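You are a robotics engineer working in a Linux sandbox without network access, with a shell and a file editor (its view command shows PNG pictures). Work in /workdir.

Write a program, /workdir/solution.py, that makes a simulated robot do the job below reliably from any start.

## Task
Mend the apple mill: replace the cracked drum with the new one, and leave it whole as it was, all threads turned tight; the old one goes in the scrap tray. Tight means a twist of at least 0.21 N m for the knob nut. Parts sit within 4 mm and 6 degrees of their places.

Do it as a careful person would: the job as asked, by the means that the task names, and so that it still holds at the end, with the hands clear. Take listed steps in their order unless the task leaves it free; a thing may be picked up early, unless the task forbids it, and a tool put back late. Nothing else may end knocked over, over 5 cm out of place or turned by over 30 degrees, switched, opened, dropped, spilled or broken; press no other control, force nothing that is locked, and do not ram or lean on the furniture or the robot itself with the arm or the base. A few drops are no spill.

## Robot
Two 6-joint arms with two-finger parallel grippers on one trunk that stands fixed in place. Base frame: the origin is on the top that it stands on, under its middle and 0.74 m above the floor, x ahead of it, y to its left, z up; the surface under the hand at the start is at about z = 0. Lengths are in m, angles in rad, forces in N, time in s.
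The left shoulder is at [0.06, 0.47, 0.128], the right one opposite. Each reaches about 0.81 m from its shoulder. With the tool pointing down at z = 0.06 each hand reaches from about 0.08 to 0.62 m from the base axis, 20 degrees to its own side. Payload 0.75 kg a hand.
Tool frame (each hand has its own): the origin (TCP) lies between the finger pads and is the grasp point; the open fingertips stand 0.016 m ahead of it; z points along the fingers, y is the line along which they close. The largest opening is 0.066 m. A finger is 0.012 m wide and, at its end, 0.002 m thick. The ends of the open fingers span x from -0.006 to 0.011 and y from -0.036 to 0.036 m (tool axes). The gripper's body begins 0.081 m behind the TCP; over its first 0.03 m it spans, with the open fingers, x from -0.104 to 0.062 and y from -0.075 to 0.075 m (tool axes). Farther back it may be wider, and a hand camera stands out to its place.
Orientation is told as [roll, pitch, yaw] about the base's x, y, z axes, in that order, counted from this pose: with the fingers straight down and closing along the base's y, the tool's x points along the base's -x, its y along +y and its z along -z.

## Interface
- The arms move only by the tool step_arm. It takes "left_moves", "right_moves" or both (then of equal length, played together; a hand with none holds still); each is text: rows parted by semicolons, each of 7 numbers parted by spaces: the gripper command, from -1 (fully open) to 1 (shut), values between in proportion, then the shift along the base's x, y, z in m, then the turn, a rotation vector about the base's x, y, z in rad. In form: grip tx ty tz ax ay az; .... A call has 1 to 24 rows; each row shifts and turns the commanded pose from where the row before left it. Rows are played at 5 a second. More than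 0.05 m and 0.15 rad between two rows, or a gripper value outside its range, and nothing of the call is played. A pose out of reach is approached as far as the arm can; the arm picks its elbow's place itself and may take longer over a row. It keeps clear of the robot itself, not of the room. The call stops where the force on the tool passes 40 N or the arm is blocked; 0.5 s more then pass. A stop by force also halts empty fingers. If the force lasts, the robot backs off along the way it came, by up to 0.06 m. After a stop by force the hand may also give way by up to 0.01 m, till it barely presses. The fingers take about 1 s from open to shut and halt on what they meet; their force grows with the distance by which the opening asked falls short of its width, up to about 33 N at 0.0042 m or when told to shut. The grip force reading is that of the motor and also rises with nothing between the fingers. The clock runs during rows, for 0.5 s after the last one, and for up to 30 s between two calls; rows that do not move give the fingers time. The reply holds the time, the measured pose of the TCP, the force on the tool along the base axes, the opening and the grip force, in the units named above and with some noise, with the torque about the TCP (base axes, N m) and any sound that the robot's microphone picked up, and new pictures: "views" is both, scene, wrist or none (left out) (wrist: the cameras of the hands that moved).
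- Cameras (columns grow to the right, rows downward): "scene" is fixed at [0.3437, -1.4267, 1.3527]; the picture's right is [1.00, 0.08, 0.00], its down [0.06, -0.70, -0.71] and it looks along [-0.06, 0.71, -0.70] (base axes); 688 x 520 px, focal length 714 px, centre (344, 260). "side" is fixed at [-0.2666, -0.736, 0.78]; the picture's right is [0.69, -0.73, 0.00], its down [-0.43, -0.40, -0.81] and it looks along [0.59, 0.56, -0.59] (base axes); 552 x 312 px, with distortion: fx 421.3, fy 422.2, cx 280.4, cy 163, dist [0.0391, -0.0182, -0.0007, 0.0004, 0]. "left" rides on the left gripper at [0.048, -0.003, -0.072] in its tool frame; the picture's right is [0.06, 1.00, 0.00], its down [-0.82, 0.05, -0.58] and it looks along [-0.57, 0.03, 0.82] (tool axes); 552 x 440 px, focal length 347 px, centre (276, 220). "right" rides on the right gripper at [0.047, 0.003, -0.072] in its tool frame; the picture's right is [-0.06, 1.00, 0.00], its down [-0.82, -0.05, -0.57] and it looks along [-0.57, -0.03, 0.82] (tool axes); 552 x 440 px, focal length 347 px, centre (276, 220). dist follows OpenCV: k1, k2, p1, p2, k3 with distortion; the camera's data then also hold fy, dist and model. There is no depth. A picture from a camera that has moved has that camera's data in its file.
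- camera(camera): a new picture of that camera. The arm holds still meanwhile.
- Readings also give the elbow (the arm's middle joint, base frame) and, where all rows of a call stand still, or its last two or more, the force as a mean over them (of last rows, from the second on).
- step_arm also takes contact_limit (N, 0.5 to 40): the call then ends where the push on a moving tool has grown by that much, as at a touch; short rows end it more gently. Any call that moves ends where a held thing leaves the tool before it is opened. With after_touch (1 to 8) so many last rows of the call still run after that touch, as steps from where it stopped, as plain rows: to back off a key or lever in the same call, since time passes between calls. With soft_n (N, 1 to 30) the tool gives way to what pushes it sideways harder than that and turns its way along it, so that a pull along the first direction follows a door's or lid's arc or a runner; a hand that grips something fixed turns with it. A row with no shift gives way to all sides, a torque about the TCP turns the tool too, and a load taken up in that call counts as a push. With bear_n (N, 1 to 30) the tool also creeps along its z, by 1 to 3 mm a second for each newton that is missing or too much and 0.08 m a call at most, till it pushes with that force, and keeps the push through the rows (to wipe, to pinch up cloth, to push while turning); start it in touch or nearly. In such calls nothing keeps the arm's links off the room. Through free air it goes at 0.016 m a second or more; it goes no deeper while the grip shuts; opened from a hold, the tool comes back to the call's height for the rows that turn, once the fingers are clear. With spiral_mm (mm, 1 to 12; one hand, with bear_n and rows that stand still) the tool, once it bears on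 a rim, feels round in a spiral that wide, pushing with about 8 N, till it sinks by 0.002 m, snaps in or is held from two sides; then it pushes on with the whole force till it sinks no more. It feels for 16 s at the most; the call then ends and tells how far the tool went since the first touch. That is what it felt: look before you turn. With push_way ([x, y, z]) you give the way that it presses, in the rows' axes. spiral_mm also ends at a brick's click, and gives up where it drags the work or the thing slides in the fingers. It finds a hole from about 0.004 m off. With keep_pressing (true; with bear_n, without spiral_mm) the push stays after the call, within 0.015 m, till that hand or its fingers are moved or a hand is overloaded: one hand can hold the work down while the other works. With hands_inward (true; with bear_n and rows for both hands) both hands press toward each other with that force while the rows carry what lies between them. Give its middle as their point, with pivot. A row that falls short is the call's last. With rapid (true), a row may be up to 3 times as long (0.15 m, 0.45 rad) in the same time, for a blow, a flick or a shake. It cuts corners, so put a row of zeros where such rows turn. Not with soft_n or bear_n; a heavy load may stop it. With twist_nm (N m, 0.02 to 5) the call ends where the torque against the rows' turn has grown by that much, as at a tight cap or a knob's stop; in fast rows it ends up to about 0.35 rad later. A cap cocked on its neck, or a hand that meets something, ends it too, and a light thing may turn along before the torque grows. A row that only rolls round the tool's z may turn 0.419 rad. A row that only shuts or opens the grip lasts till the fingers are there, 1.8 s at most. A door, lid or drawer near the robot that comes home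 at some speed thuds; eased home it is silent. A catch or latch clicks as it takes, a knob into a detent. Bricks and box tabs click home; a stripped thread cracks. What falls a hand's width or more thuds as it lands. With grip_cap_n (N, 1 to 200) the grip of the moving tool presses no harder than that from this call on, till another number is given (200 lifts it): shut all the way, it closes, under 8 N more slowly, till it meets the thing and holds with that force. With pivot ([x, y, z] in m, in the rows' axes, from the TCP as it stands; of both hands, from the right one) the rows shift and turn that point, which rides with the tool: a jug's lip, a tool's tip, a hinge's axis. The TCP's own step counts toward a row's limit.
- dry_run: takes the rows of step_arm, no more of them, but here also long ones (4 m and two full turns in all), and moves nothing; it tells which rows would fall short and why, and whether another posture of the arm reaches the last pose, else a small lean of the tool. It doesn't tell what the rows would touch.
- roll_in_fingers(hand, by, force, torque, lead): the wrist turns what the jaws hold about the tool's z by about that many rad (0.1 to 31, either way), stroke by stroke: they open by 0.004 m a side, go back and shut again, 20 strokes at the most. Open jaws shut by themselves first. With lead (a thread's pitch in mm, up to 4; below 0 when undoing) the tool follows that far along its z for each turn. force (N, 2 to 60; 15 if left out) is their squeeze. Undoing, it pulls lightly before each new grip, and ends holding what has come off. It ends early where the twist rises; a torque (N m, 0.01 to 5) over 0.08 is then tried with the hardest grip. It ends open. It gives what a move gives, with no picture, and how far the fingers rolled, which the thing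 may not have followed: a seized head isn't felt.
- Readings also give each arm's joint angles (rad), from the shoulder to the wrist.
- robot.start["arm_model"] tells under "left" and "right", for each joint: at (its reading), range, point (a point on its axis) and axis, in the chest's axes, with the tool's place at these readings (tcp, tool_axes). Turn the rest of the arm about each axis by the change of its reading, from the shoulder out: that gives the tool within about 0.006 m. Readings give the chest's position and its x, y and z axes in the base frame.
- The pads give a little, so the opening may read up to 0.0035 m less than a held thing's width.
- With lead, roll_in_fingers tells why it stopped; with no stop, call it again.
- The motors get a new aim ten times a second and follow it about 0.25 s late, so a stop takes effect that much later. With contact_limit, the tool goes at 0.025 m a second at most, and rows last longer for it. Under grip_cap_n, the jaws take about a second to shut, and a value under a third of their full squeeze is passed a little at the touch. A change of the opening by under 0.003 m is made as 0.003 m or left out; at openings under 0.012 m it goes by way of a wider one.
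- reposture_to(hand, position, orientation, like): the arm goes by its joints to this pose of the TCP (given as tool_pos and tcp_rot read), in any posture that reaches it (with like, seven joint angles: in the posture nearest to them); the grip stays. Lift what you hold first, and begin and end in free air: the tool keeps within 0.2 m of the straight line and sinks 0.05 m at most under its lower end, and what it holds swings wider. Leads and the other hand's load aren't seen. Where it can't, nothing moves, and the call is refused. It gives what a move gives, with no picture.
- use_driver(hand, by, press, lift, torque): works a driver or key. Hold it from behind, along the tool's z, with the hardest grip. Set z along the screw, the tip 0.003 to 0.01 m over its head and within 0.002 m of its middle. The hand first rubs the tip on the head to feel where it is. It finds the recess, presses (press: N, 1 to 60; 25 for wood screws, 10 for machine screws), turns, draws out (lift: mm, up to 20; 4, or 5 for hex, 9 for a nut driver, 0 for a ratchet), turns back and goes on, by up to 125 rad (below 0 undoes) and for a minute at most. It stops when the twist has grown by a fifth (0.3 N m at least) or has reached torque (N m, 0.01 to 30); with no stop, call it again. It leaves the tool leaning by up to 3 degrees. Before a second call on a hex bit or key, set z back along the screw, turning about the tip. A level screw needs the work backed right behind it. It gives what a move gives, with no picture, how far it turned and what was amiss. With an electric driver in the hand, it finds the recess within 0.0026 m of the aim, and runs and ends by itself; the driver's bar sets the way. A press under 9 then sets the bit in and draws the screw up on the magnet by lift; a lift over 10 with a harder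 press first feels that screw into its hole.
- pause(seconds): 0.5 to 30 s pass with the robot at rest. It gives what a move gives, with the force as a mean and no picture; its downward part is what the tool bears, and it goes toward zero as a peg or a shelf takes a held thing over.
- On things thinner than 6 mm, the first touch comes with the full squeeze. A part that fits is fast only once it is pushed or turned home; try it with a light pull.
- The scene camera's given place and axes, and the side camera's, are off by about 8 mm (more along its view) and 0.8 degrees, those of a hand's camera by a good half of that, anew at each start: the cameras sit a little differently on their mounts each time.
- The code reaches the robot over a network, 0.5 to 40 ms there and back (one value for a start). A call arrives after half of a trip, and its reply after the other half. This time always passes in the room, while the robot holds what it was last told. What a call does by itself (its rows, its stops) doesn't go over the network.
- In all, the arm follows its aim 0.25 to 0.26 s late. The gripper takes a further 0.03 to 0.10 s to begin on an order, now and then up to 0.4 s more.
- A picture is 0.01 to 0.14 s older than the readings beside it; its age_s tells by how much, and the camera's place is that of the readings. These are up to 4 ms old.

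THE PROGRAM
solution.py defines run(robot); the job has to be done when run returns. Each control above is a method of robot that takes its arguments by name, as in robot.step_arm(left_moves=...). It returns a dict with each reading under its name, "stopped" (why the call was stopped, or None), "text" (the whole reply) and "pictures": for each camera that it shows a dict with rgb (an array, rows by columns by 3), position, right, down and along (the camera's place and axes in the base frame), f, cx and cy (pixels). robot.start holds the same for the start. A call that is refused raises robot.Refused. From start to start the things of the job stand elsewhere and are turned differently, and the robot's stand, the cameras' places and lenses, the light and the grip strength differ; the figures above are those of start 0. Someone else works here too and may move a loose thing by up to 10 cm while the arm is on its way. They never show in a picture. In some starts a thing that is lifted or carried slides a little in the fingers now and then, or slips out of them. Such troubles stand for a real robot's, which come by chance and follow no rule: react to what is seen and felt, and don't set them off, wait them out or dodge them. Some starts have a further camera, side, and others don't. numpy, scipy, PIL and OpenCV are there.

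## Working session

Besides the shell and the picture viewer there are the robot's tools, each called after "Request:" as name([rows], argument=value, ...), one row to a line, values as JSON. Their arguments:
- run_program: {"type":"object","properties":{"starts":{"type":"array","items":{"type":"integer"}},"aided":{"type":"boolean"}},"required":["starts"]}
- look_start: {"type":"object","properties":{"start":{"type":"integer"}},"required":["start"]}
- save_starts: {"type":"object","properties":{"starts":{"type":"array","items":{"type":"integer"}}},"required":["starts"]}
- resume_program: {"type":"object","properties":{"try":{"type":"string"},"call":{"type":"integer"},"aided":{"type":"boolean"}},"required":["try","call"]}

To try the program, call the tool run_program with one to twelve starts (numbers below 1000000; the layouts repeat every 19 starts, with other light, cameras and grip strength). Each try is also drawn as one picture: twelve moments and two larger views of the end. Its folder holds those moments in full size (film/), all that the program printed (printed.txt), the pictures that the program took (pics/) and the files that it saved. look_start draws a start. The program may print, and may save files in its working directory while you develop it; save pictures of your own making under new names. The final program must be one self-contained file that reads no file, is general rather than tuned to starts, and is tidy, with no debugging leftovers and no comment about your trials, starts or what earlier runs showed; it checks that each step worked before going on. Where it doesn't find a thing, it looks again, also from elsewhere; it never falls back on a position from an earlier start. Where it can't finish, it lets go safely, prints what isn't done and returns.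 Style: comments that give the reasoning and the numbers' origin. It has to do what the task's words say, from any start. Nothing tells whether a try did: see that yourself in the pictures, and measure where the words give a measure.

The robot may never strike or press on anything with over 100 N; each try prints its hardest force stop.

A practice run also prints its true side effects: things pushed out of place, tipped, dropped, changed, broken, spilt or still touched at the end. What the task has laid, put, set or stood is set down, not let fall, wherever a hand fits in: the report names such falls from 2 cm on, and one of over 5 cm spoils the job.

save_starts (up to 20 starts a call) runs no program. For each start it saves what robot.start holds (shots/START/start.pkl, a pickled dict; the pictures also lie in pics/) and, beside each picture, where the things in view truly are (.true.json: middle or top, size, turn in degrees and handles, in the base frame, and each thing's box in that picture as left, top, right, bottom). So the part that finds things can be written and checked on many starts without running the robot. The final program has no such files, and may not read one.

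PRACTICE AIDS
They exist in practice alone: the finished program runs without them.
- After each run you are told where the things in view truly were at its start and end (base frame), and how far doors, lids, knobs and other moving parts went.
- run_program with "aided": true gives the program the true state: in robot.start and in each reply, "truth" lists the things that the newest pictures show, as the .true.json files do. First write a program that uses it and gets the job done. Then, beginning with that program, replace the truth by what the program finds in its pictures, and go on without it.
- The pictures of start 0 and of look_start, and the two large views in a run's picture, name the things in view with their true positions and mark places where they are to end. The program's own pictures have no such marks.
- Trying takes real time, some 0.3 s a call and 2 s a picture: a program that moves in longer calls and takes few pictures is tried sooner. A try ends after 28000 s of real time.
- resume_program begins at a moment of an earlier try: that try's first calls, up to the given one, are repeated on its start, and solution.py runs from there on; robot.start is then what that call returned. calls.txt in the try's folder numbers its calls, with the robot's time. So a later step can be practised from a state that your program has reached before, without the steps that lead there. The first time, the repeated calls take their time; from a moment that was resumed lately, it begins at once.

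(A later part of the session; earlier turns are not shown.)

```bash
cd /workdir && ls && ls -la src src_ctx6 && wc -l src/*.py src_ctx6/*.py && cat mk.sh
```

```text
__pycache__
an.py
ba0.py
dev_arm.py
dev_arm2.py
dev_cal.py
dev_col.py
dev_dims.py
dev_finger.py
dev_id.py
dev_id2.py
dev_model.py
dev_sv.py
dev_top.py
dims0.pkl
dims1.pkl
exp1.py
exp10.py
exp11.py
exp12.py
exp13.py
exp14.py
exp15.py
exp16.py
exp2.py
exp3.py
exp4.py
exp5.py
exp6.py
exp7.py
exp8.py
exp9.py
exp_fine.py
exp_id.py
harness.py
lf.py
lf2.py
lf3.py
lib.py
m1.py
m2.py
m3.py
m4.py
m5.py
m6.py
m7.py
m8.py
m9.py
meas.py
mk.sh
mont.py
mov.py
mv.py
old_e_bench.py
pics
plot.py
refit.py
runs
shots
slot.py
solution.py
src
src_ctx3
src_ctx4
src_ctx5
src_ctx6
start0
steps.py
t.py
t2.py
tr.py
v
src:
total 116
drwxr-xr-x  2 agent agent  4096 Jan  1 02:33 .
drwxr-xr-x 13 agent agent  4096 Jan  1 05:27 ..
-rw-r--r--  1 agent agent  9265 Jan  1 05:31 a_geom.py
-rw-r--r--  1 agent agent 18518 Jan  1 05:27 b_see.py
-rw-r--r--  1 agent agent 11037 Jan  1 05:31 c_parts.py
-rw-r--r--  1 agent agent 16331 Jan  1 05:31 d_arm.py
-rw-r--r--  1 agent agent 14199 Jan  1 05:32 e_bench.py
-rw-r--r--  1 agent agent 14588 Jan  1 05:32 f_watch.py
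-rw-r--r--  1 agent agent 14451 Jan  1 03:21 g_work.py

src_ctx6:
total 108
drwxr-xr-x  2 agent agent  4096 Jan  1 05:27 .
drwxr-xr-x 13 agent agent  4096 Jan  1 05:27 ..
-rw-r--r--  1 agent agent  9226 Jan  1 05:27 a_geom.py
-rw-r--r--  1 agent agent 18254 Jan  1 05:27 b_see.py
-rw-r--r--  1 agent agent  9369 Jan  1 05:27 c_parts.py
-rw-r--r--  1 agent agent 16271 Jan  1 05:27 d_arm.py
-rw-r--r--  1 agent agent 11849 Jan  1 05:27 e_bench.py
-rw-r--r--  1 agent agent 12065 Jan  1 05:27 f_watch.py
-rw-r--r--  1 agent agent 14451 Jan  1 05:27 g_work.py
   232 src/a_geom.py
   335 src/b_see.py
   198 src/c_parts.py
   315 src/d_arm.py
   281 src/e_bench.py
   268 src/f_watch.py
   308 src/g_work.py
   231 src_ctx6/a_geom.py
   329 src_ctx6/b_see.py
   176 src_ctx6/c_parts.py
   312 src_ctx6/d_arm.py
   230 src_ctx6/e_bench.py
   229 src_ctx6/f_watch.py
   308 src_ctx6/g_work.py
  3752 total
#!/bin/sh
# mk.sh [experiment.py [checkpoint.pkl]] -> solution.py   (no args: the final file)
if [ -z "$1" ]; then cat src/*.py > solution.py; else
cat src/*.py harness.py > solution.py
if [ -n "$2" ]; then python3 -c "
import sys,zlib,base64
f=sys.argv[1]; print('STATE=%r\nSTATE_N=%s'%(base64.b64encode(zlib.compress(open(f,'rb').read())).decode(),f[:-4].split('_')[-1]))" $2 >> solution.py; else echo "STATE=None" >> solution.py; fi
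cat $1 >> solution.py; fi
python3 -m py_compile solution.py
```

```bash
cd /workdir && cat src/a_geom.py src/b_see.py
```

```text
import itertools
from contextlib import suppress
from dataclasses import dataclass, field, replace
from functools import cache, cached_property

import cv2
import numpy as np
from scipy.optimize import least_squares
from scipy.spatial import cKDTree
from scipy.spatial.transform import Rotation

# ------------------------------------------------------------------ poses
# Lengths are millimetres everywhere but in the calls to the robot.  A pose is a
# 4 x 4 matrix; a small change of pose is a shift and a turn about its own origin,
# both along the base axes.

DEG = np.pi / 180
X, Y, Z = np.eye(3)
SAME = np.eye(4)


def turn(vector):
    return cv2.Rodrigues(np.asarray(vector, float))[0]


def turn_of(matrix):
    return Rotation.from_matrix(matrix).as_rotvec()


def pose(place=(0, 0, 0), rotation=None):
    result = np.eye(4)
    result[:3, 3] = place
    if rotation is not None:
        result[:3, :3] = rotation
    return result


def turned(axis, degrees):
    return pose(rotation=turn(axis * degrees * DEG))


def inv(t):
    return pose(-t[:3, :3].T @ t[:3, 3], t[:3, :3].T)


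def apply(t, points):
    return np.asarray(points, float) @ t[:3, :3].T + t[:3, 3]


def shifted(t, shift):
    return pose(t[:3, 3] + shift, t[:3, :3])


def nudged(t, change):
    return pose(t[:3, 3] + change[:3], turn(change[3:]) @ t[:3, :3])


def change_to(new, old):
    return np.r_[new[:3, 3] - old[:3, 3], turn_of(new[:3, :3] @ old[:3, :3].T)]


def unit(v):
    return v / np.maximum(np.linalg.norm(v, axis=-1, keepdims=True), 1e-12)


def swing(a, b):
    """The smallest turn that takes one unit vector to another."""
    return unit(np.cross(a, b)) * np.arctan2(np.linalg.norm(np.cross(a, b)), a @ b)


def cross_matrix(v):
    return np.array([[0, -v[2], v[1]], [v[2], 0, -v[0]], [-v[1], v[0], 0]])


def lever(arm):
    """Maps a change of pose to the same change as seen at a point `arm` away."""
    result = np.eye(6)
    result[:3, 3:] = -cross_matrix(arm)
    return result


def spread(mm, degrees):
    """Covariance of a pose from its deviations along and about the axes."""
    return np.diag(np.r_[np.ones(3) * mm, np.ones(3) * degrees * DEG] ** 2)


def carried(cov, where, about=None):
    """A covariance given in a pose's own axes, as it holds for that pose in the base axes,
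    or for a pose `about` that is fast with it."""
    both = np.kron(np.eye(2), where[:3, :3])
    if about is not None:
        both = lever(about[:3, 3] - where[:3, 3]) @ both
    return both @ cov @ both.T


def apart(a, b):
    """The distance (mm) and the angle (degrees) between two poses."""
    change = change_to(a, b)
    return np.linalg.norm(change[:3]), np.linalg.norm(change[3:]) / DEG


def wrapped(angle, period=2 * np.pi):
    return (angle + period / 2) % period - period / 2


def yaw_of(t):
    return np.arctan2(t[1, 0] - t[0, 1], t[0, 0] + t[1, 1])


def flattened(t):
    """The nearest pose that stands level on the table."""
    return pose(t[:3, 3] * (1, 1, 0), turn(Z * yaw_of(t)))


# ------------------------------------------------------------------ shapes

class Solid:
    """A convex body between two like polygons, less any convex holes."""

    def __init__(self, first, second, stuff=None, holes=()):
        self.stuff, self.holes = stuff, holes
        first, second = np.array(first, float), np.array(second, float)
        self.corners = np.vstack([first, second])
        n = len(first)
        i, j = np.arange(n), (np.arange(n) + 1) % n
        sides = np.cross(second[j] - first, second - first[j])
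        ends = [np.cross(p - p.mean(0), p[j] - p.mean(0)).sum(0) for p in (first, second)]
        normals = unit(np.vstack([sides, *ends]))
        on_face = np.vstack([(first + first[j] + second + second[j]) / 4, first.mean(0), second.mean(0)])
        normals *= np.sign(((on_face - self.corners.mean(0)) * normals).sum(1))[:, None]
        self.planes = np.c_[normals, (normals * on_face).sum(1)]
        self.edges = np.stack([np.vstack([first, second, first[j]]), np.vstack([first[j], second[j], second[j]])], 1)
        self.edge_faces = np.c_[np.r_[i, i, i], np.r_[np.full(n, n), np.full(n, n + 1), j]]

    def moved(self, where):
        return Solid(*np.split(apply(where, self.corners), 2), self.stuff, [hole.moved(where) for hole in self.holes])

    def outside(self, points):
        """How far at least each point lies outside it; below zero within."""
        far = (self.planes[:, :3] @ points.T - self.planes[:, 3:]).max(0)
        for hole in self.holes:
            far = np.maximum(far, -hole.outside(points))
        return far

    def surface(self, gap, scale=0.998):
        """Points just under its faces and those of its holes, at most `gap` apart."""
        def between(a, b):
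            return np.linspace(a, b, 2 + int(np.linalg.norm(b - a, axis=1).max() / gap)).reshape(-1, 3)

        ends = self.corners.reshape(2, -1, 3)
        rims = between(self.corners, np.roll(ends, 1, 1).reshape(-1, 3)).reshape(-1, *ends.shape)
        first, second = rims[:, 0].reshape(-1, 3), rims[:, 1].reshape(-1, 3)
        points = np.vstack([between(first, second)] + [between(rim, 0 * rim + rim.mean(0)) for rim in (first, second)])
        points = self.corners.mean(0) + scale * (points - self.corners.mean(0))
        if not self.holes:
            return points
        points = np.vstack([points] + [hole.surface(gap, 1.002) for hole in self.holes])
        return points[self.outside(points) < 0.01]


def slab(x, y, z):
    return [(x[0], y[0], z), (x[1], y[0], z), (x[1], y[1], z), (x[0], y[1], z)]


def both_ways(span):
    return span if isinstance(span, tuple) else (-span, span)


def box(x, y, z, stuff=None, holes=()):
    """Each span is (from, to), or one number for as much either way."""
    x, y, z = map(both_ways, (x, y, z))
    return Solid(slab(x, y, z[0]), slab(x, y, z[1]), stuff, holes)


def rod(axis, span, radius, stuff=None, holes=(), at=(0, 0, 0), facets=24):
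    """A cylinder along a coordinate axis; with two radii, a cone."""
    angle = (np.arange(facets) + 0.5) * 2 * np.pi / facets
    circle = np.outer(np.cos(angle), np.roll(axis, 1)) + np.outer(np.sin(angle), np.roll(axis, 2))
    ends = [circle * r + axis * s + at for r, s in zip(np.ones(2) * radius, both_ways(span))]
    return Solid(*ends, stuff, holes)


class Shape:
    """A rigid part: its solids, packed for casting rays and listing edges."""

    def __init__(self, *solids, creases=True):
        self.solids, self.creases = solids, creases
        holes = [(k, hole) for k, solid in enumerate(solids) for hole in solid.holes]
        every = list(solids) + [hole for _, hole in holes]
        sizes = [len(s.planes) for s in every]
        self.starts = np.cumsum([0] + sizes[:-1])
        self.planes = np.vstack([s.planes for s in every])
        self.hole_in = [(k, len(solids) + i) for i, (k, _) in enumerate(holes)]
        self.stuff = np.array([s.stuff for s in solids])
        self.edges = np.vstack([s.edges for s in every])
        self.edge_faces = np.vstack([s.edge_faces + start for s, start in zip(every, self.starts)])
        self.of_hole = np.concatenate([np.full(len(s.edges), k >= len(solids)) for k, s in enumerate(every)])
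        normals = self.planes[self.edge_faces, :3]
        self.sharp = (normals[:, 0] * normals[:, 1]).sum(1) < np.cos(32 * DEG)
        self.corners = np.vstack([s.corners for s in solids])
        self.middle = (self.corners.min(0) + self.corners.max(0)) / 2
        self.radius = np.linalg.norm(self.corners - self.middle, axis=1).max()

    @cached_property
    def skin(self):
        """Points all over its surface, and the stuff at each."""
        gap = np.clip(self.radius / 22, 2, 12)
        faces = [solid.surface(gap) for solid in self.solids]
        points, stuff = np.vstack(faces), np.repeat(self.stuff, [len(face) for face in faces])
        kept = np.unique(np.round(points / gap * 1.4), axis=0, return_index=True)[1]
        return points[kept], stuff[kept]

    def cast(self, origin, rays):
        """How far along each ray the part is met (inf if not), and its stuff there."""
        depth, stuff = np.full(len(rays), np.inf), np.zeros(len(rays), int)
        near = np.linalg.norm(np.cross(unit(rays), self.middle - origin), axis=1) < self.radius
        if not near.any():
            return depth, stuff
        slope = (self.planes[:, :3] @ rays[near].T).astype(np.float32)
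        slope[slope == 0] = 1e-9
        t = (self.planes[:, 3] - self.planes[:, :3] @ origin).astype(np.float32)[:, None] / slope
        ends = np.r_[self.starts[1:], len(t)]
        enter, leave = np.where(slope < 0, t, -np.inf), np.where(slope > 0, t, np.inf)
        enter = np.array([enter[a:b].max(0) for a, b in zip(self.starts, ends)])
        leave = np.array([leave[a:b].min(0) for a, b in zip(self.starts, ends)])
        for k, h in self.hole_in * 2:
            inside = (enter[h] < enter[k] + 0.02) & (leave[h] > enter[k]) & (leave[h] > enter[h])
            enter[k] = np.where(inside, leave[h], enter[k])
        n = len(self.solids)
        met = np.where((enter[:n] < leave[:n] - 0.02) & (enter[:n] > 0), enter[:n], np.inf)
        depth[near], stuff[near] = met.min(0), self.stuff[met.argmin(0)]
        return depth, stuff


# ------------------------------------------------------------------ seeing

OTHER, GREEN, RED, WOOD, OCHRE, STEEL, BLACK, RUST, BROWN, PAPER = range(10)

# What each stuff looks like: the ranges of log(red / green), log(blue / green) and
# log brightness that hold nearly all its pixels, once the table's colour is TABLE.
# OTHER is whatever lies behind the parts, which is mostly the table.
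TABLE = np.array([0.07, -0.20, 5.25])
LOOKS = [
    (OTHER, (-0.05, 0.16), (-0.36, 0.05), (4.3, 9.0)),
    (GREEN, (-2.00, -0.05), (-0.70, 0.05), (0.0, 9.0)),
    (RED, (0.50, 3.00), (-0.50, 0.15), (0.0, 9.0)),
    (WOOD, (0.18, 0.52), (-0.85, -0.36), (3.3, 9.0)),
    (OCHRE, (0.17, 0.75), (-1.50, -0.48), (3.0, 9.0)),
    (OCHRE, (0.00, 0.20), (-0.90, -0.36), (5.2, 9.0)),    # where it glares
    (STEEL, (-0.08, 0.28), (-0.48, 0.12), (3.6, 9.0)),
    (BLACK, (-0.15, 0.22), (-0.32, 0.25), (0.0, 4.3)),
    (RUST, (0.05, 0.90), (-0.60, 0.00), (0.0, 4.9)),
    (BROWN, (0.13, 0.30), (-0.38, -0.10), (2.5, 4.8)),
    (PAPER, (-0.05, 0.08), (-0.14, 0.10), (4.9, 9.0)),
]
LOOK_SOFTNESS = np.array([0.05, 0.06, 0.2], np.float32)
DEEP_SHADOW = 3.3   # below this brightness a pixel's colour is mostly grain


def likenesses(colour):
    """For each stuff, how much each pixel looks like it: 0 to 255."""
    looks = np.zeros((PAPER + 1, *colour.shape[:2]), np.float32)
    for stuff, *ranges in LOOKS:
        low, high = np.float32(ranges).T
        outside = np.maximum(np.maximum(low - colour, colour - high), 0) / LOOK_SOFTNESS
        looks[stuff] = np.maximum(looks[stuff], np.exp(-0.5 * (outside ** 2).sum(2)))
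    dark = colour[..., 2] < DEEP_SHADOW
    looks[OTHER] = np.maximum(looks[OTHER], 0.3)
    looks[GREEN] = np.maximum(looks[GREEN], 0.8 * dark)
    looks[:PAPER] = np.maximum(looks[:PAPER], 0.5 * dark)
    # Walls are as pale as the leaflet, but have no print on them.
    printed = np.float32(cv2.blur(colour[..., 2], (7, 7)) - colour[..., 2] > 0.05)
    printed *= cv2.morphologyEx(looks[PAPER], cv2.MORPH_CLOSE, np.ones((11, 11), np.uint8))
    looks[PAPER] = np.minimum(cv2.dilate(looks[PAPER], None, iterations=3), cv2.GaussianBlur(printed, (0, 0), 10) / 0.03)
    return np.uint8(255 * looks)


class View:
    """A picture, free of distortion, with the pose its camera is believed to have."""

    def __init__(self, picture, tint=(0, 0, 0)):
        rgb = np.asarray(picture["rgb"], np.uint8)
        self.f, self.centre = picture["f"], np.array([picture["cx"], picture["cy"]]) - 0.5
        if picture.get("dist") is not None:
            def lens(fy):
                return np.array([[self.f, 0, self.centre[0]], [0, fy, self.centre[1]], [0, 0, 1]])
            rgb = cv2.undistort(rgb, lens(picture.get("fy", self.f)), np.array(picture["dist"]), None, lens(self.f))
        self.rgb = rgb
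        self.size = np.array(rgb.shape[1::-1])
        axes = np.array([picture["right"], picture["down"], picture["along"]]).T
        self.camera = pose(np.array(picture["position"]) * 1000, Rotation.from_matrix(axes).as_matrix())
        # How far a fixed camera's given place is off, as the task tells it.
        self.doubt, self.joints = spread(10, 0.8), None
        # The square root evens out the grain between dark and bright areas.
        self.tone = cv2.GaussianBlur(np.sqrt(rgb.astype(np.float32) + 12), (0, 0), 0.7)
        red, green, blue = cv2.split(np.log(cv2.GaussianBlur(rgb.astype(np.float32), (0, 0), 0.9) + 12))
        colour = cv2.merge([red - green, blue - green, (red + green + blue) / 3]) - np.float32(tint)
        self.colour, self.looks = np.float16(colour), likenesses(colour)
        self.blind = np.zeros(rgb.shape[:2], bool)

    def table_tint(self, base=SAME):
        """What is left of the camera's colour cast, by the pale pixels on the table before the robot."""
        pixels = self.project(apply(base, np.mgrid[0:400:10, -400:400:10, 0:1].reshape(3, -1).T))[0]
        column, row = pixels[self.shows(pixels)].astype(int).T
        colour = np.float32(self.colour[row, column])
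        pale = (abs(colour - TABLE) < (0.15, 0.2, 0.85)).all(1)
        return np.median(colour[pale], 0) - TABLE if pale.sum() > 30 else np.zeros(3)

    def doubt_at(self, where):
        """The doubt about a thing's pose that comes from the doubt about the camera's."""
        to_thing = lever(where[:3, 3] - self.camera[:3, 3])
        return to_thing @ self.doubt @ to_thing.T

    def project(self, points):
        local = apply(inv(self.camera), points)
        return self.f * local[..., :2] / np.maximum(local[..., 2:], 1) + self.centre, local[..., 2]

    def rays(self, pixels):
        flat = (np.asarray(pixels, float) - self.centre) / self.f
        return np.concatenate([flat, np.ones(flat.shape[:-1] + (1,))], -1) @ self.camera[:3, :3].T

    def shows(self, pixels, margin=4):
        inside = ((pixels > margin) & (pixels < self.size - 1 - margin)).all(-1)
        column, row = np.moveaxis(np.clip(np.round(pixels), 0, self.size - 1).astype(int), -1, 0)
        return inside & ~self.blind[row, column]

    @cached_property
    def edge_distance(self):
        """For eight headings, each pixel's distance from the nearest edge that runs so, in eighths of a pixel."""
        dx, dy = (cv2.Sobel(self.tone, cv2.CV_32F, *order) for order in ((1, 0), (0, 1)))
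        edge = cv2.Canny(np.int16(dx * 100), np.int16(dy * 100), 120, 220, L2gradient=True) > 0
        angle = np.arctan2(2 * (dx * dy).sum(2), (dx ** 2 - dy ** 2).sum(2)) / 2
        clear = [~edge | self.blind | (abs(wrapped(angle - k * np.pi / 8, np.pi)) > 0.35) for k in range(8)]
        return np.uint8([np.minimum(8 * cv2.distanceTransform(np.uint8(mask), cv2.DIST_L2, 3), 255) for mask in clear])

    def parts(self, pixels, side, stuff):
        """How well the colours either side of the pixels fit two stuffs, in that order."""
        def like(at, kind):
            column, row = np.moveaxis(np.clip(at + 0.5, 0, self.size - 1).astype(int), -1, 0)
            return self.looks[kind, row, column] / np.float32(255)
        first, second = stuff[..., 0], stuff[..., 1]
        reverse = like(pixels - side, second) * like(pixels + side, first) * (first != second)
        return like(pixels - side, first) * like(pixels + side, second) * (1 - 0.6 * reverse)

    def cast(self, pixels, bodies):
        rays = self.rays(pixels)
        depth, stuff = np.full(len(rays), np.inf), np.full(len(rays), OTHER)
        for shape, where in bodies:
            d, s = shape.cast(apply(inv(where), self.camera[:3, 3]), rays @ where[:3, :3])
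            stuff, depth = np.where(d < depth, s, stuff), np.minimum(d, depth)
        return depth, stuff


class Outline:
    """Points on those edges of a part that a view should show."""

    def __init__(self, view, shape, where, others=(), gap=5.0):
        eye = apply(inv(where), view.camera[:3, 3])
        facing = (shape.planes[:, :3] @ eye > shape.planes[:, 3])[shape.edge_faces]
        ends, depth = view.project(apply(where, shape.edges))
        wanted = np.where(shape.of_hole, shape.sharp, (facing[:, 0] != facing[:, 1]) | (facing[:, 0] & shape.sharp))
        wanted &= depth.min(1) > 8
        length = np.minimum(np.linalg.norm(ends[:, 1] - ends[:, 0], axis=1), 900) * wanted
        marks = np.arange(gap / 2, length.sum(), gap)
        edge = np.searchsorted(np.cumsum(length), marks)
        part = 1 - (np.cumsum(length)[edge] - marks) / length[edge]
        points = shape.edges[edge, 0] + part[:, None] * (shape.edges[edge, 1] - shape.edges[edge, 0])
        pixels, depth = view.project(apply(where, points))
        normals = unit(ends[edge, 1] - ends[edge, 0])[:, ::-1] * (1, -1)
        keep = view.shows(pixels)
        edge, part, points, pixels, depth, normals = (a[keep] for a in (edge, part, points, pixels, depth, normals))
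        # A ray to either side tells whether the edge is hidden, whether the surface
        # really breaks there, and which two stuffs meet.
        beside = np.vstack([pixels - 0.8 * normals, pixels + 0.8 * normals])
        met, stuff = (a.reshape(2, -1) for a in view.cast(beside, [(shape, where), *others]))
        behind = (1 - depth / met) * view.f
        keep = (behind.max(0) > -4) & (behind.min(0) < 4) & (behind.min(0) > -20)
        keep &= (np.abs(behind.sum(0)) > 0.3) & shape.creases | (stuff[0] != stuff[1])
        self.edge, self.part, self.points, self.normals = edge[keep], part[keep], points[keep], normals[keep]
        self.pixels, self.stuff = pixels[keep], stuff[:, keep].T
        self.step = (behind.max(0) > 8)[keep]

    def motion(self, view, where):
        """Where the points show, and how they move there as the pose is nudged."""
        world = apply(where, self.points)
        pixels, depth = view.project(world)
        flat = (pixels - view.centre) / view.f
        axes = view.camera[:3, :3].T
        by_shift = (axes[:2] - flat[:, :, None] * axes[2]) * (view.f / np.maximum(depth, 1))[:, None, None]
        return pixels, np.concatenate([by_shift, np.cross((world - where[:3, 3])[:, None], by_shift)], 2)


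def sample(image, pixels):
    pixels = pixels.astype(np.float32)
    return cv2.remap(image, pixels[..., 0], pixels[..., 1], cv2.INTER_LINEAR, borderMode=cv2.BORDER_REPLICATE)


def edges_across(view, outline, reach):
    """The picture's edges across each outline point: their offsets (px) and weights."""
    offsets = np.arange(-reach - 1, reach + 1.1, 0.5)
    line = outline.pixels[:, None] + offsets[:, None] * outline.normals[:, None]
    along = (outline.normals[:, ::-1] * (1, -1))[:, None]
    tone = sum(sample(view.tone, line + k * along) for k in (-1.5, 0, 1.5)) / 3
    slope = np.linalg.norm(tone[:, 2:] - tone[:, :-2], axis=2)
    before, here, after = slope[:, :-2], slope[:, 1:-1], slope[:, 2:]
    peak = (here > before) & (here >= after) & view.shows(line[:, 2:-2], 1)
    offset = offsets[2:-2] + 0.25 * (after - before) / np.maximum(2 * here - before - after, 1e-6)
    fits = view.parts(line[:, 2:-2], 2.5 * outline.normals[:, None], outline.stuff[:, None])
    weight = peak * here ** 2 / (here ** 2 + 0.4 ** 2) * (0.08 + 0.92 * np.sqrt(fits))
    best = np.argsort(-weight, axis=1)[:, :4]
    return np.take_along_axis(offset, best, 1), np.take_along_axis(weight, best, 1)


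@dataclass
class Sighting:
    """A part's pose as fitted to one view."""
    pose: np.ndarray
    cov: np.ndarray        # what is left of the doubt about it
    weight: np.ndarray     # what the picture alone knows (inverse covariance) ...
    pull: np.ndarray       # ... and its gradient at that pose
    share: float           # of the outline that has a fitting edge
    count: float           # of such points

    @property
    def merit(self):
        """The share, marked down where only a few points stand behind it."""
        return self.share * self.count / (self.count + 10)

    def alone(self):
        """The covariance and the pose that the picture would give by itself."""
        cov = np.linalg.inv(self.weight + np.linalg.inv(spread(30, 10)))
        return cov, nudged(self.pose, cov @ self.pull)


def rough_poses(view, shape, where, cov, others, number):
    """The best few of many poses drawn from the doubt about a part."""
    outline = Outline(view, shape, where, others, gap=4)
    if len(outline.points) < 12:
        return [where]
    pixels, motion = outline.motion(view, where)
    some = np.linspace(0, len(pixels) - 1, min(len(pixels), 220)).astype(int)
    pixels, motion, normals, stuff = pixels[some], motion[some], outline.normals[some], outline.stuff[some]
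    doubt = np.sqrt(np.einsum("nij,jk,nik->n", motion, cov, motion).mean())
    if doubt < 2.5:
        return [where]
    heading = np.round(np.arctan2(normals[:, 1], normals[:, 0]) * 8 / np.pi).astype(int) % 8
    root, rng = np.linalg.cholesky(cov + 1e-12 * np.eye(6)), np.random.default_rng(0)

    def score(draws, blur):
        at = pixels + (draws @ root.T @ motion.reshape(-1, 6).T).reshape(len(draws), -1, 2)
        u, v = np.moveaxis(np.clip(np.round(at), 0, view.size - 1).astype(int), -1, 0)
        near = np.exp(-0.5 * (view.edge_distance[heading, v, u] / np.float32(8 * blur)) ** 2)
        fits = view.parts(at, (blur + 1.5) * normals, stuff)
        return ((near + 0.25) * (fits + 0.1)).mean(1) - 0.004 * (draws ** 2).sum(1)

    blur = float(np.clip(doubt / 6, 2, 5))
    draws = rng.normal(size=(int(np.clip(12 * doubt ** 2, 300, 4000)), 6))
    order, starts = np.argsort(-score(draws, blur)), []
    moves = (motion[::8].reshape(-1, 6) @ root)
    for draw in draws[order[:300]]:
        if len(starts) < 2 * number and all(np.sqrt(np.mean((moves @ (draw - s)) ** 2) * 2) > 2 * blur for s in starts):
            starts.append(draw)
    # Each is then improved by smaller draws that move the outline by some pixels.
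    gram = moves.T @ moves * 2 / len(moves)
    found = []
    for draw in starts:
        for step in (blur, blur / 1.5, 1.5):
            local = np.linalg.cholesky(np.linalg.inv(gram / step ** 2 * 2 + 2 * np.eye(6)))
            tries = np.vstack([draw, draw + rng.normal(size=(120, 6)) @ local.T])
            scores = score(tries, max(step, 1.5))
            draw = tries[np.argsort(-scores)[:4]].mean(0)
        found.append((scores.max(), draw))
    found.sort(key=lambda item: -item[0])
    return [nudged(where, root @ draw) for value, draw in found[:number] if value > found[0][0] - 0.12]


def refine(view, shape, where, prior, cov, others):
    """Pulls a part's outline onto the nearest fitting edges."""
    trust = np.linalg.inv(cov)
    seen = Sighting(where, cov, np.zeros((6, 6)), np.zeros(6), 0.0, 0.0)
    for reach in (7, 4, 3):
        outline = Outline(view, shape, where, others, gap=4)
        if len(outline.points) < 8:
            return seen
        across = np.einsum("ni,nij->nj", outline.normals, outline.motion(view, where)[1])
        offset, weight = edges_across(view, outline, reach)
        change, home = np.zeros(6), change_to(prior, where)
        for blur in np.geomspace(reach / 2.2, 0.7, 7):
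            near = weight * np.exp(-0.5 * ((offset - (across @ change)[:, None]) / blur) ** 2)
            match = near.sum(1) / (near.sum(1) + 0.1)
            goal = (near * offset).sum(1) / (near.sum(1) + 1e-9)
            # Neighbouring points err alike, so each counts as a quarter.
            rows = across.T * match / (2 * blur) ** 2
            change = np.linalg.solve(rows @ across + trust, rows @ goal + trust @ home)
        where = nudged(where, change)
    plain = np.where(outline.stuff[:, 0] != outline.stuff[:, 1], 1, np.where(outline.step, 0.5, 0.25))
    count = (np.minimum(near.max(1) * 1.5, 1) * plain).sum()
    return Sighting(where, np.linalg.inv(rows @ across + trust), rows @ across, rows @ (goal - across @ change),
                    count / plain.sum(), count)


def locate(view, shape, where, cov, others=(), tries=3):
    """Finds a part in a view, given about where it is and how sure that is."""
    cov = cov + spread(0.02, 0.01)
    trust = np.linalg.inv(cov)

    def merit(seen):
        off = change_to(seen.pose, where)
        return seen.merit - 0.004 * off @ trust @ off

    return max((refine(view, shape, start, where, cov, others)
                for start in rough_poses(view, shape, where, cov, others, tries)), key=merit)


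def unexplained(view, bodies):
    """Is one for pixels that are neither hidden nor taken up by known things of their colour."""
    drawn = np.zeros(view.looks.shape, np.uint8)
    for shape, where in bodies:
        for solid in shape.solids:
            pixels, depth = view.project(apply(where, solid.corners))
            if depth.min() > 20:
                cv2.fillConvexPoly(drawn[solid.stuff], cv2.convexHull(np.int32(pixels)), 1)
    drawn = np.array([cv2.dilate(layer, np.ones((9, 9), np.uint8)) for layer in drawn])
    return np.float32(~view.blind & ((drawn * view.looks).max(0) < 64))


def likely_poses(views, shape, rests, middle, radius, bodies, number):
    """Where on the table, within `radius` of `middle`, a part may lie in one of its `rests`:
    there its surface has its colours in all views, and the table just round it has not."""
    cell = float(np.clip(shape.radius / 20, 3, 10))
    size, border = int(2 * radius / cell), int((2 * shape.radius + 20) / cell)
    steps = (np.arange(size + 2 * border) - border) * cell - radius
    grid = np.dstack(np.meshgrid(middle[0] + steps, middle[1] + steps, indexing="ij"))
    masks = [unexplained(view, bodies) for view in views]

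    @cache
    def layer(stuff, height):
        total, weight = 0, 0.1
        for view, mask in zip(views, masks):
            pixels, depth = view.project(np.dstack([grid, np.full(grid.shape[:2], height)]))
            # A near view tells more than a far one.
            share = sample(mask, pixels) * view.shows(pixels) * (depth > 60) * view.f / np.maximum(depth, 60)
            total, weight = total + share * (sample(view.looks[stuff], pixels) / np.float32(127.5) - 1), weight + share
        return np.float32(total / weight)

    points, stuff = shape.skin
    rng, found = np.random.default_rng(0), []
    on_it = rng.choice(len(points), 160)
    weights = np.float32([1 / 160] * 160 + [-0.6 / 80] * 80)
    for rest in rests:
        body = apply(rest, points)
        footprint = cv2.convexHull(np.float32(body[:, :2]))
        beside = rng.choice(body, 3000) + unit(rng.normal(size=(3000, 3)) * (1, 1, 0)) * 5 * cell
        beside = [p for p in beside if cv2.pointPolygonTest(footprint, p[:2], True) < -2 * cell]
        spots = np.vstack([body[on_it], rng.choice(beside, 80)])
        levels = np.round(spots[:, 2] / (3 * cell)) * 3 * cell
        layers = list(map(layer, np.r_[stuff[on_it], [np.bincount(stuff).argmax()] * 80], levels))
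        for yaw in range(0, 360, 10):
            shifts = np.round(apply(turned(Z, yaw), spots)[:, :2] / cell).astype(int) + border
            score = sum(w * plane[i:i + size, j:j + size] for w, plane, (i, j) in zip(weights, layers, shifts))
            for i, j in np.argwhere((score == cv2.dilate(score, np.ones((9, 9), np.uint8))) & (score > max(score.max() - 0.3, 0.1))):
                found.append((score[i, j], pose((*grid[i + border, j + border], 0)) @ turned(Z, yaw) @ rest))
    best = []
    for score, where in sorted(found, key=lambda item: -item[0]):
        if len(best) < number and all(np.greater(apart(where, other), (6 * cell, 35)).any() for other in best):
            best.append(where)
    return best
```

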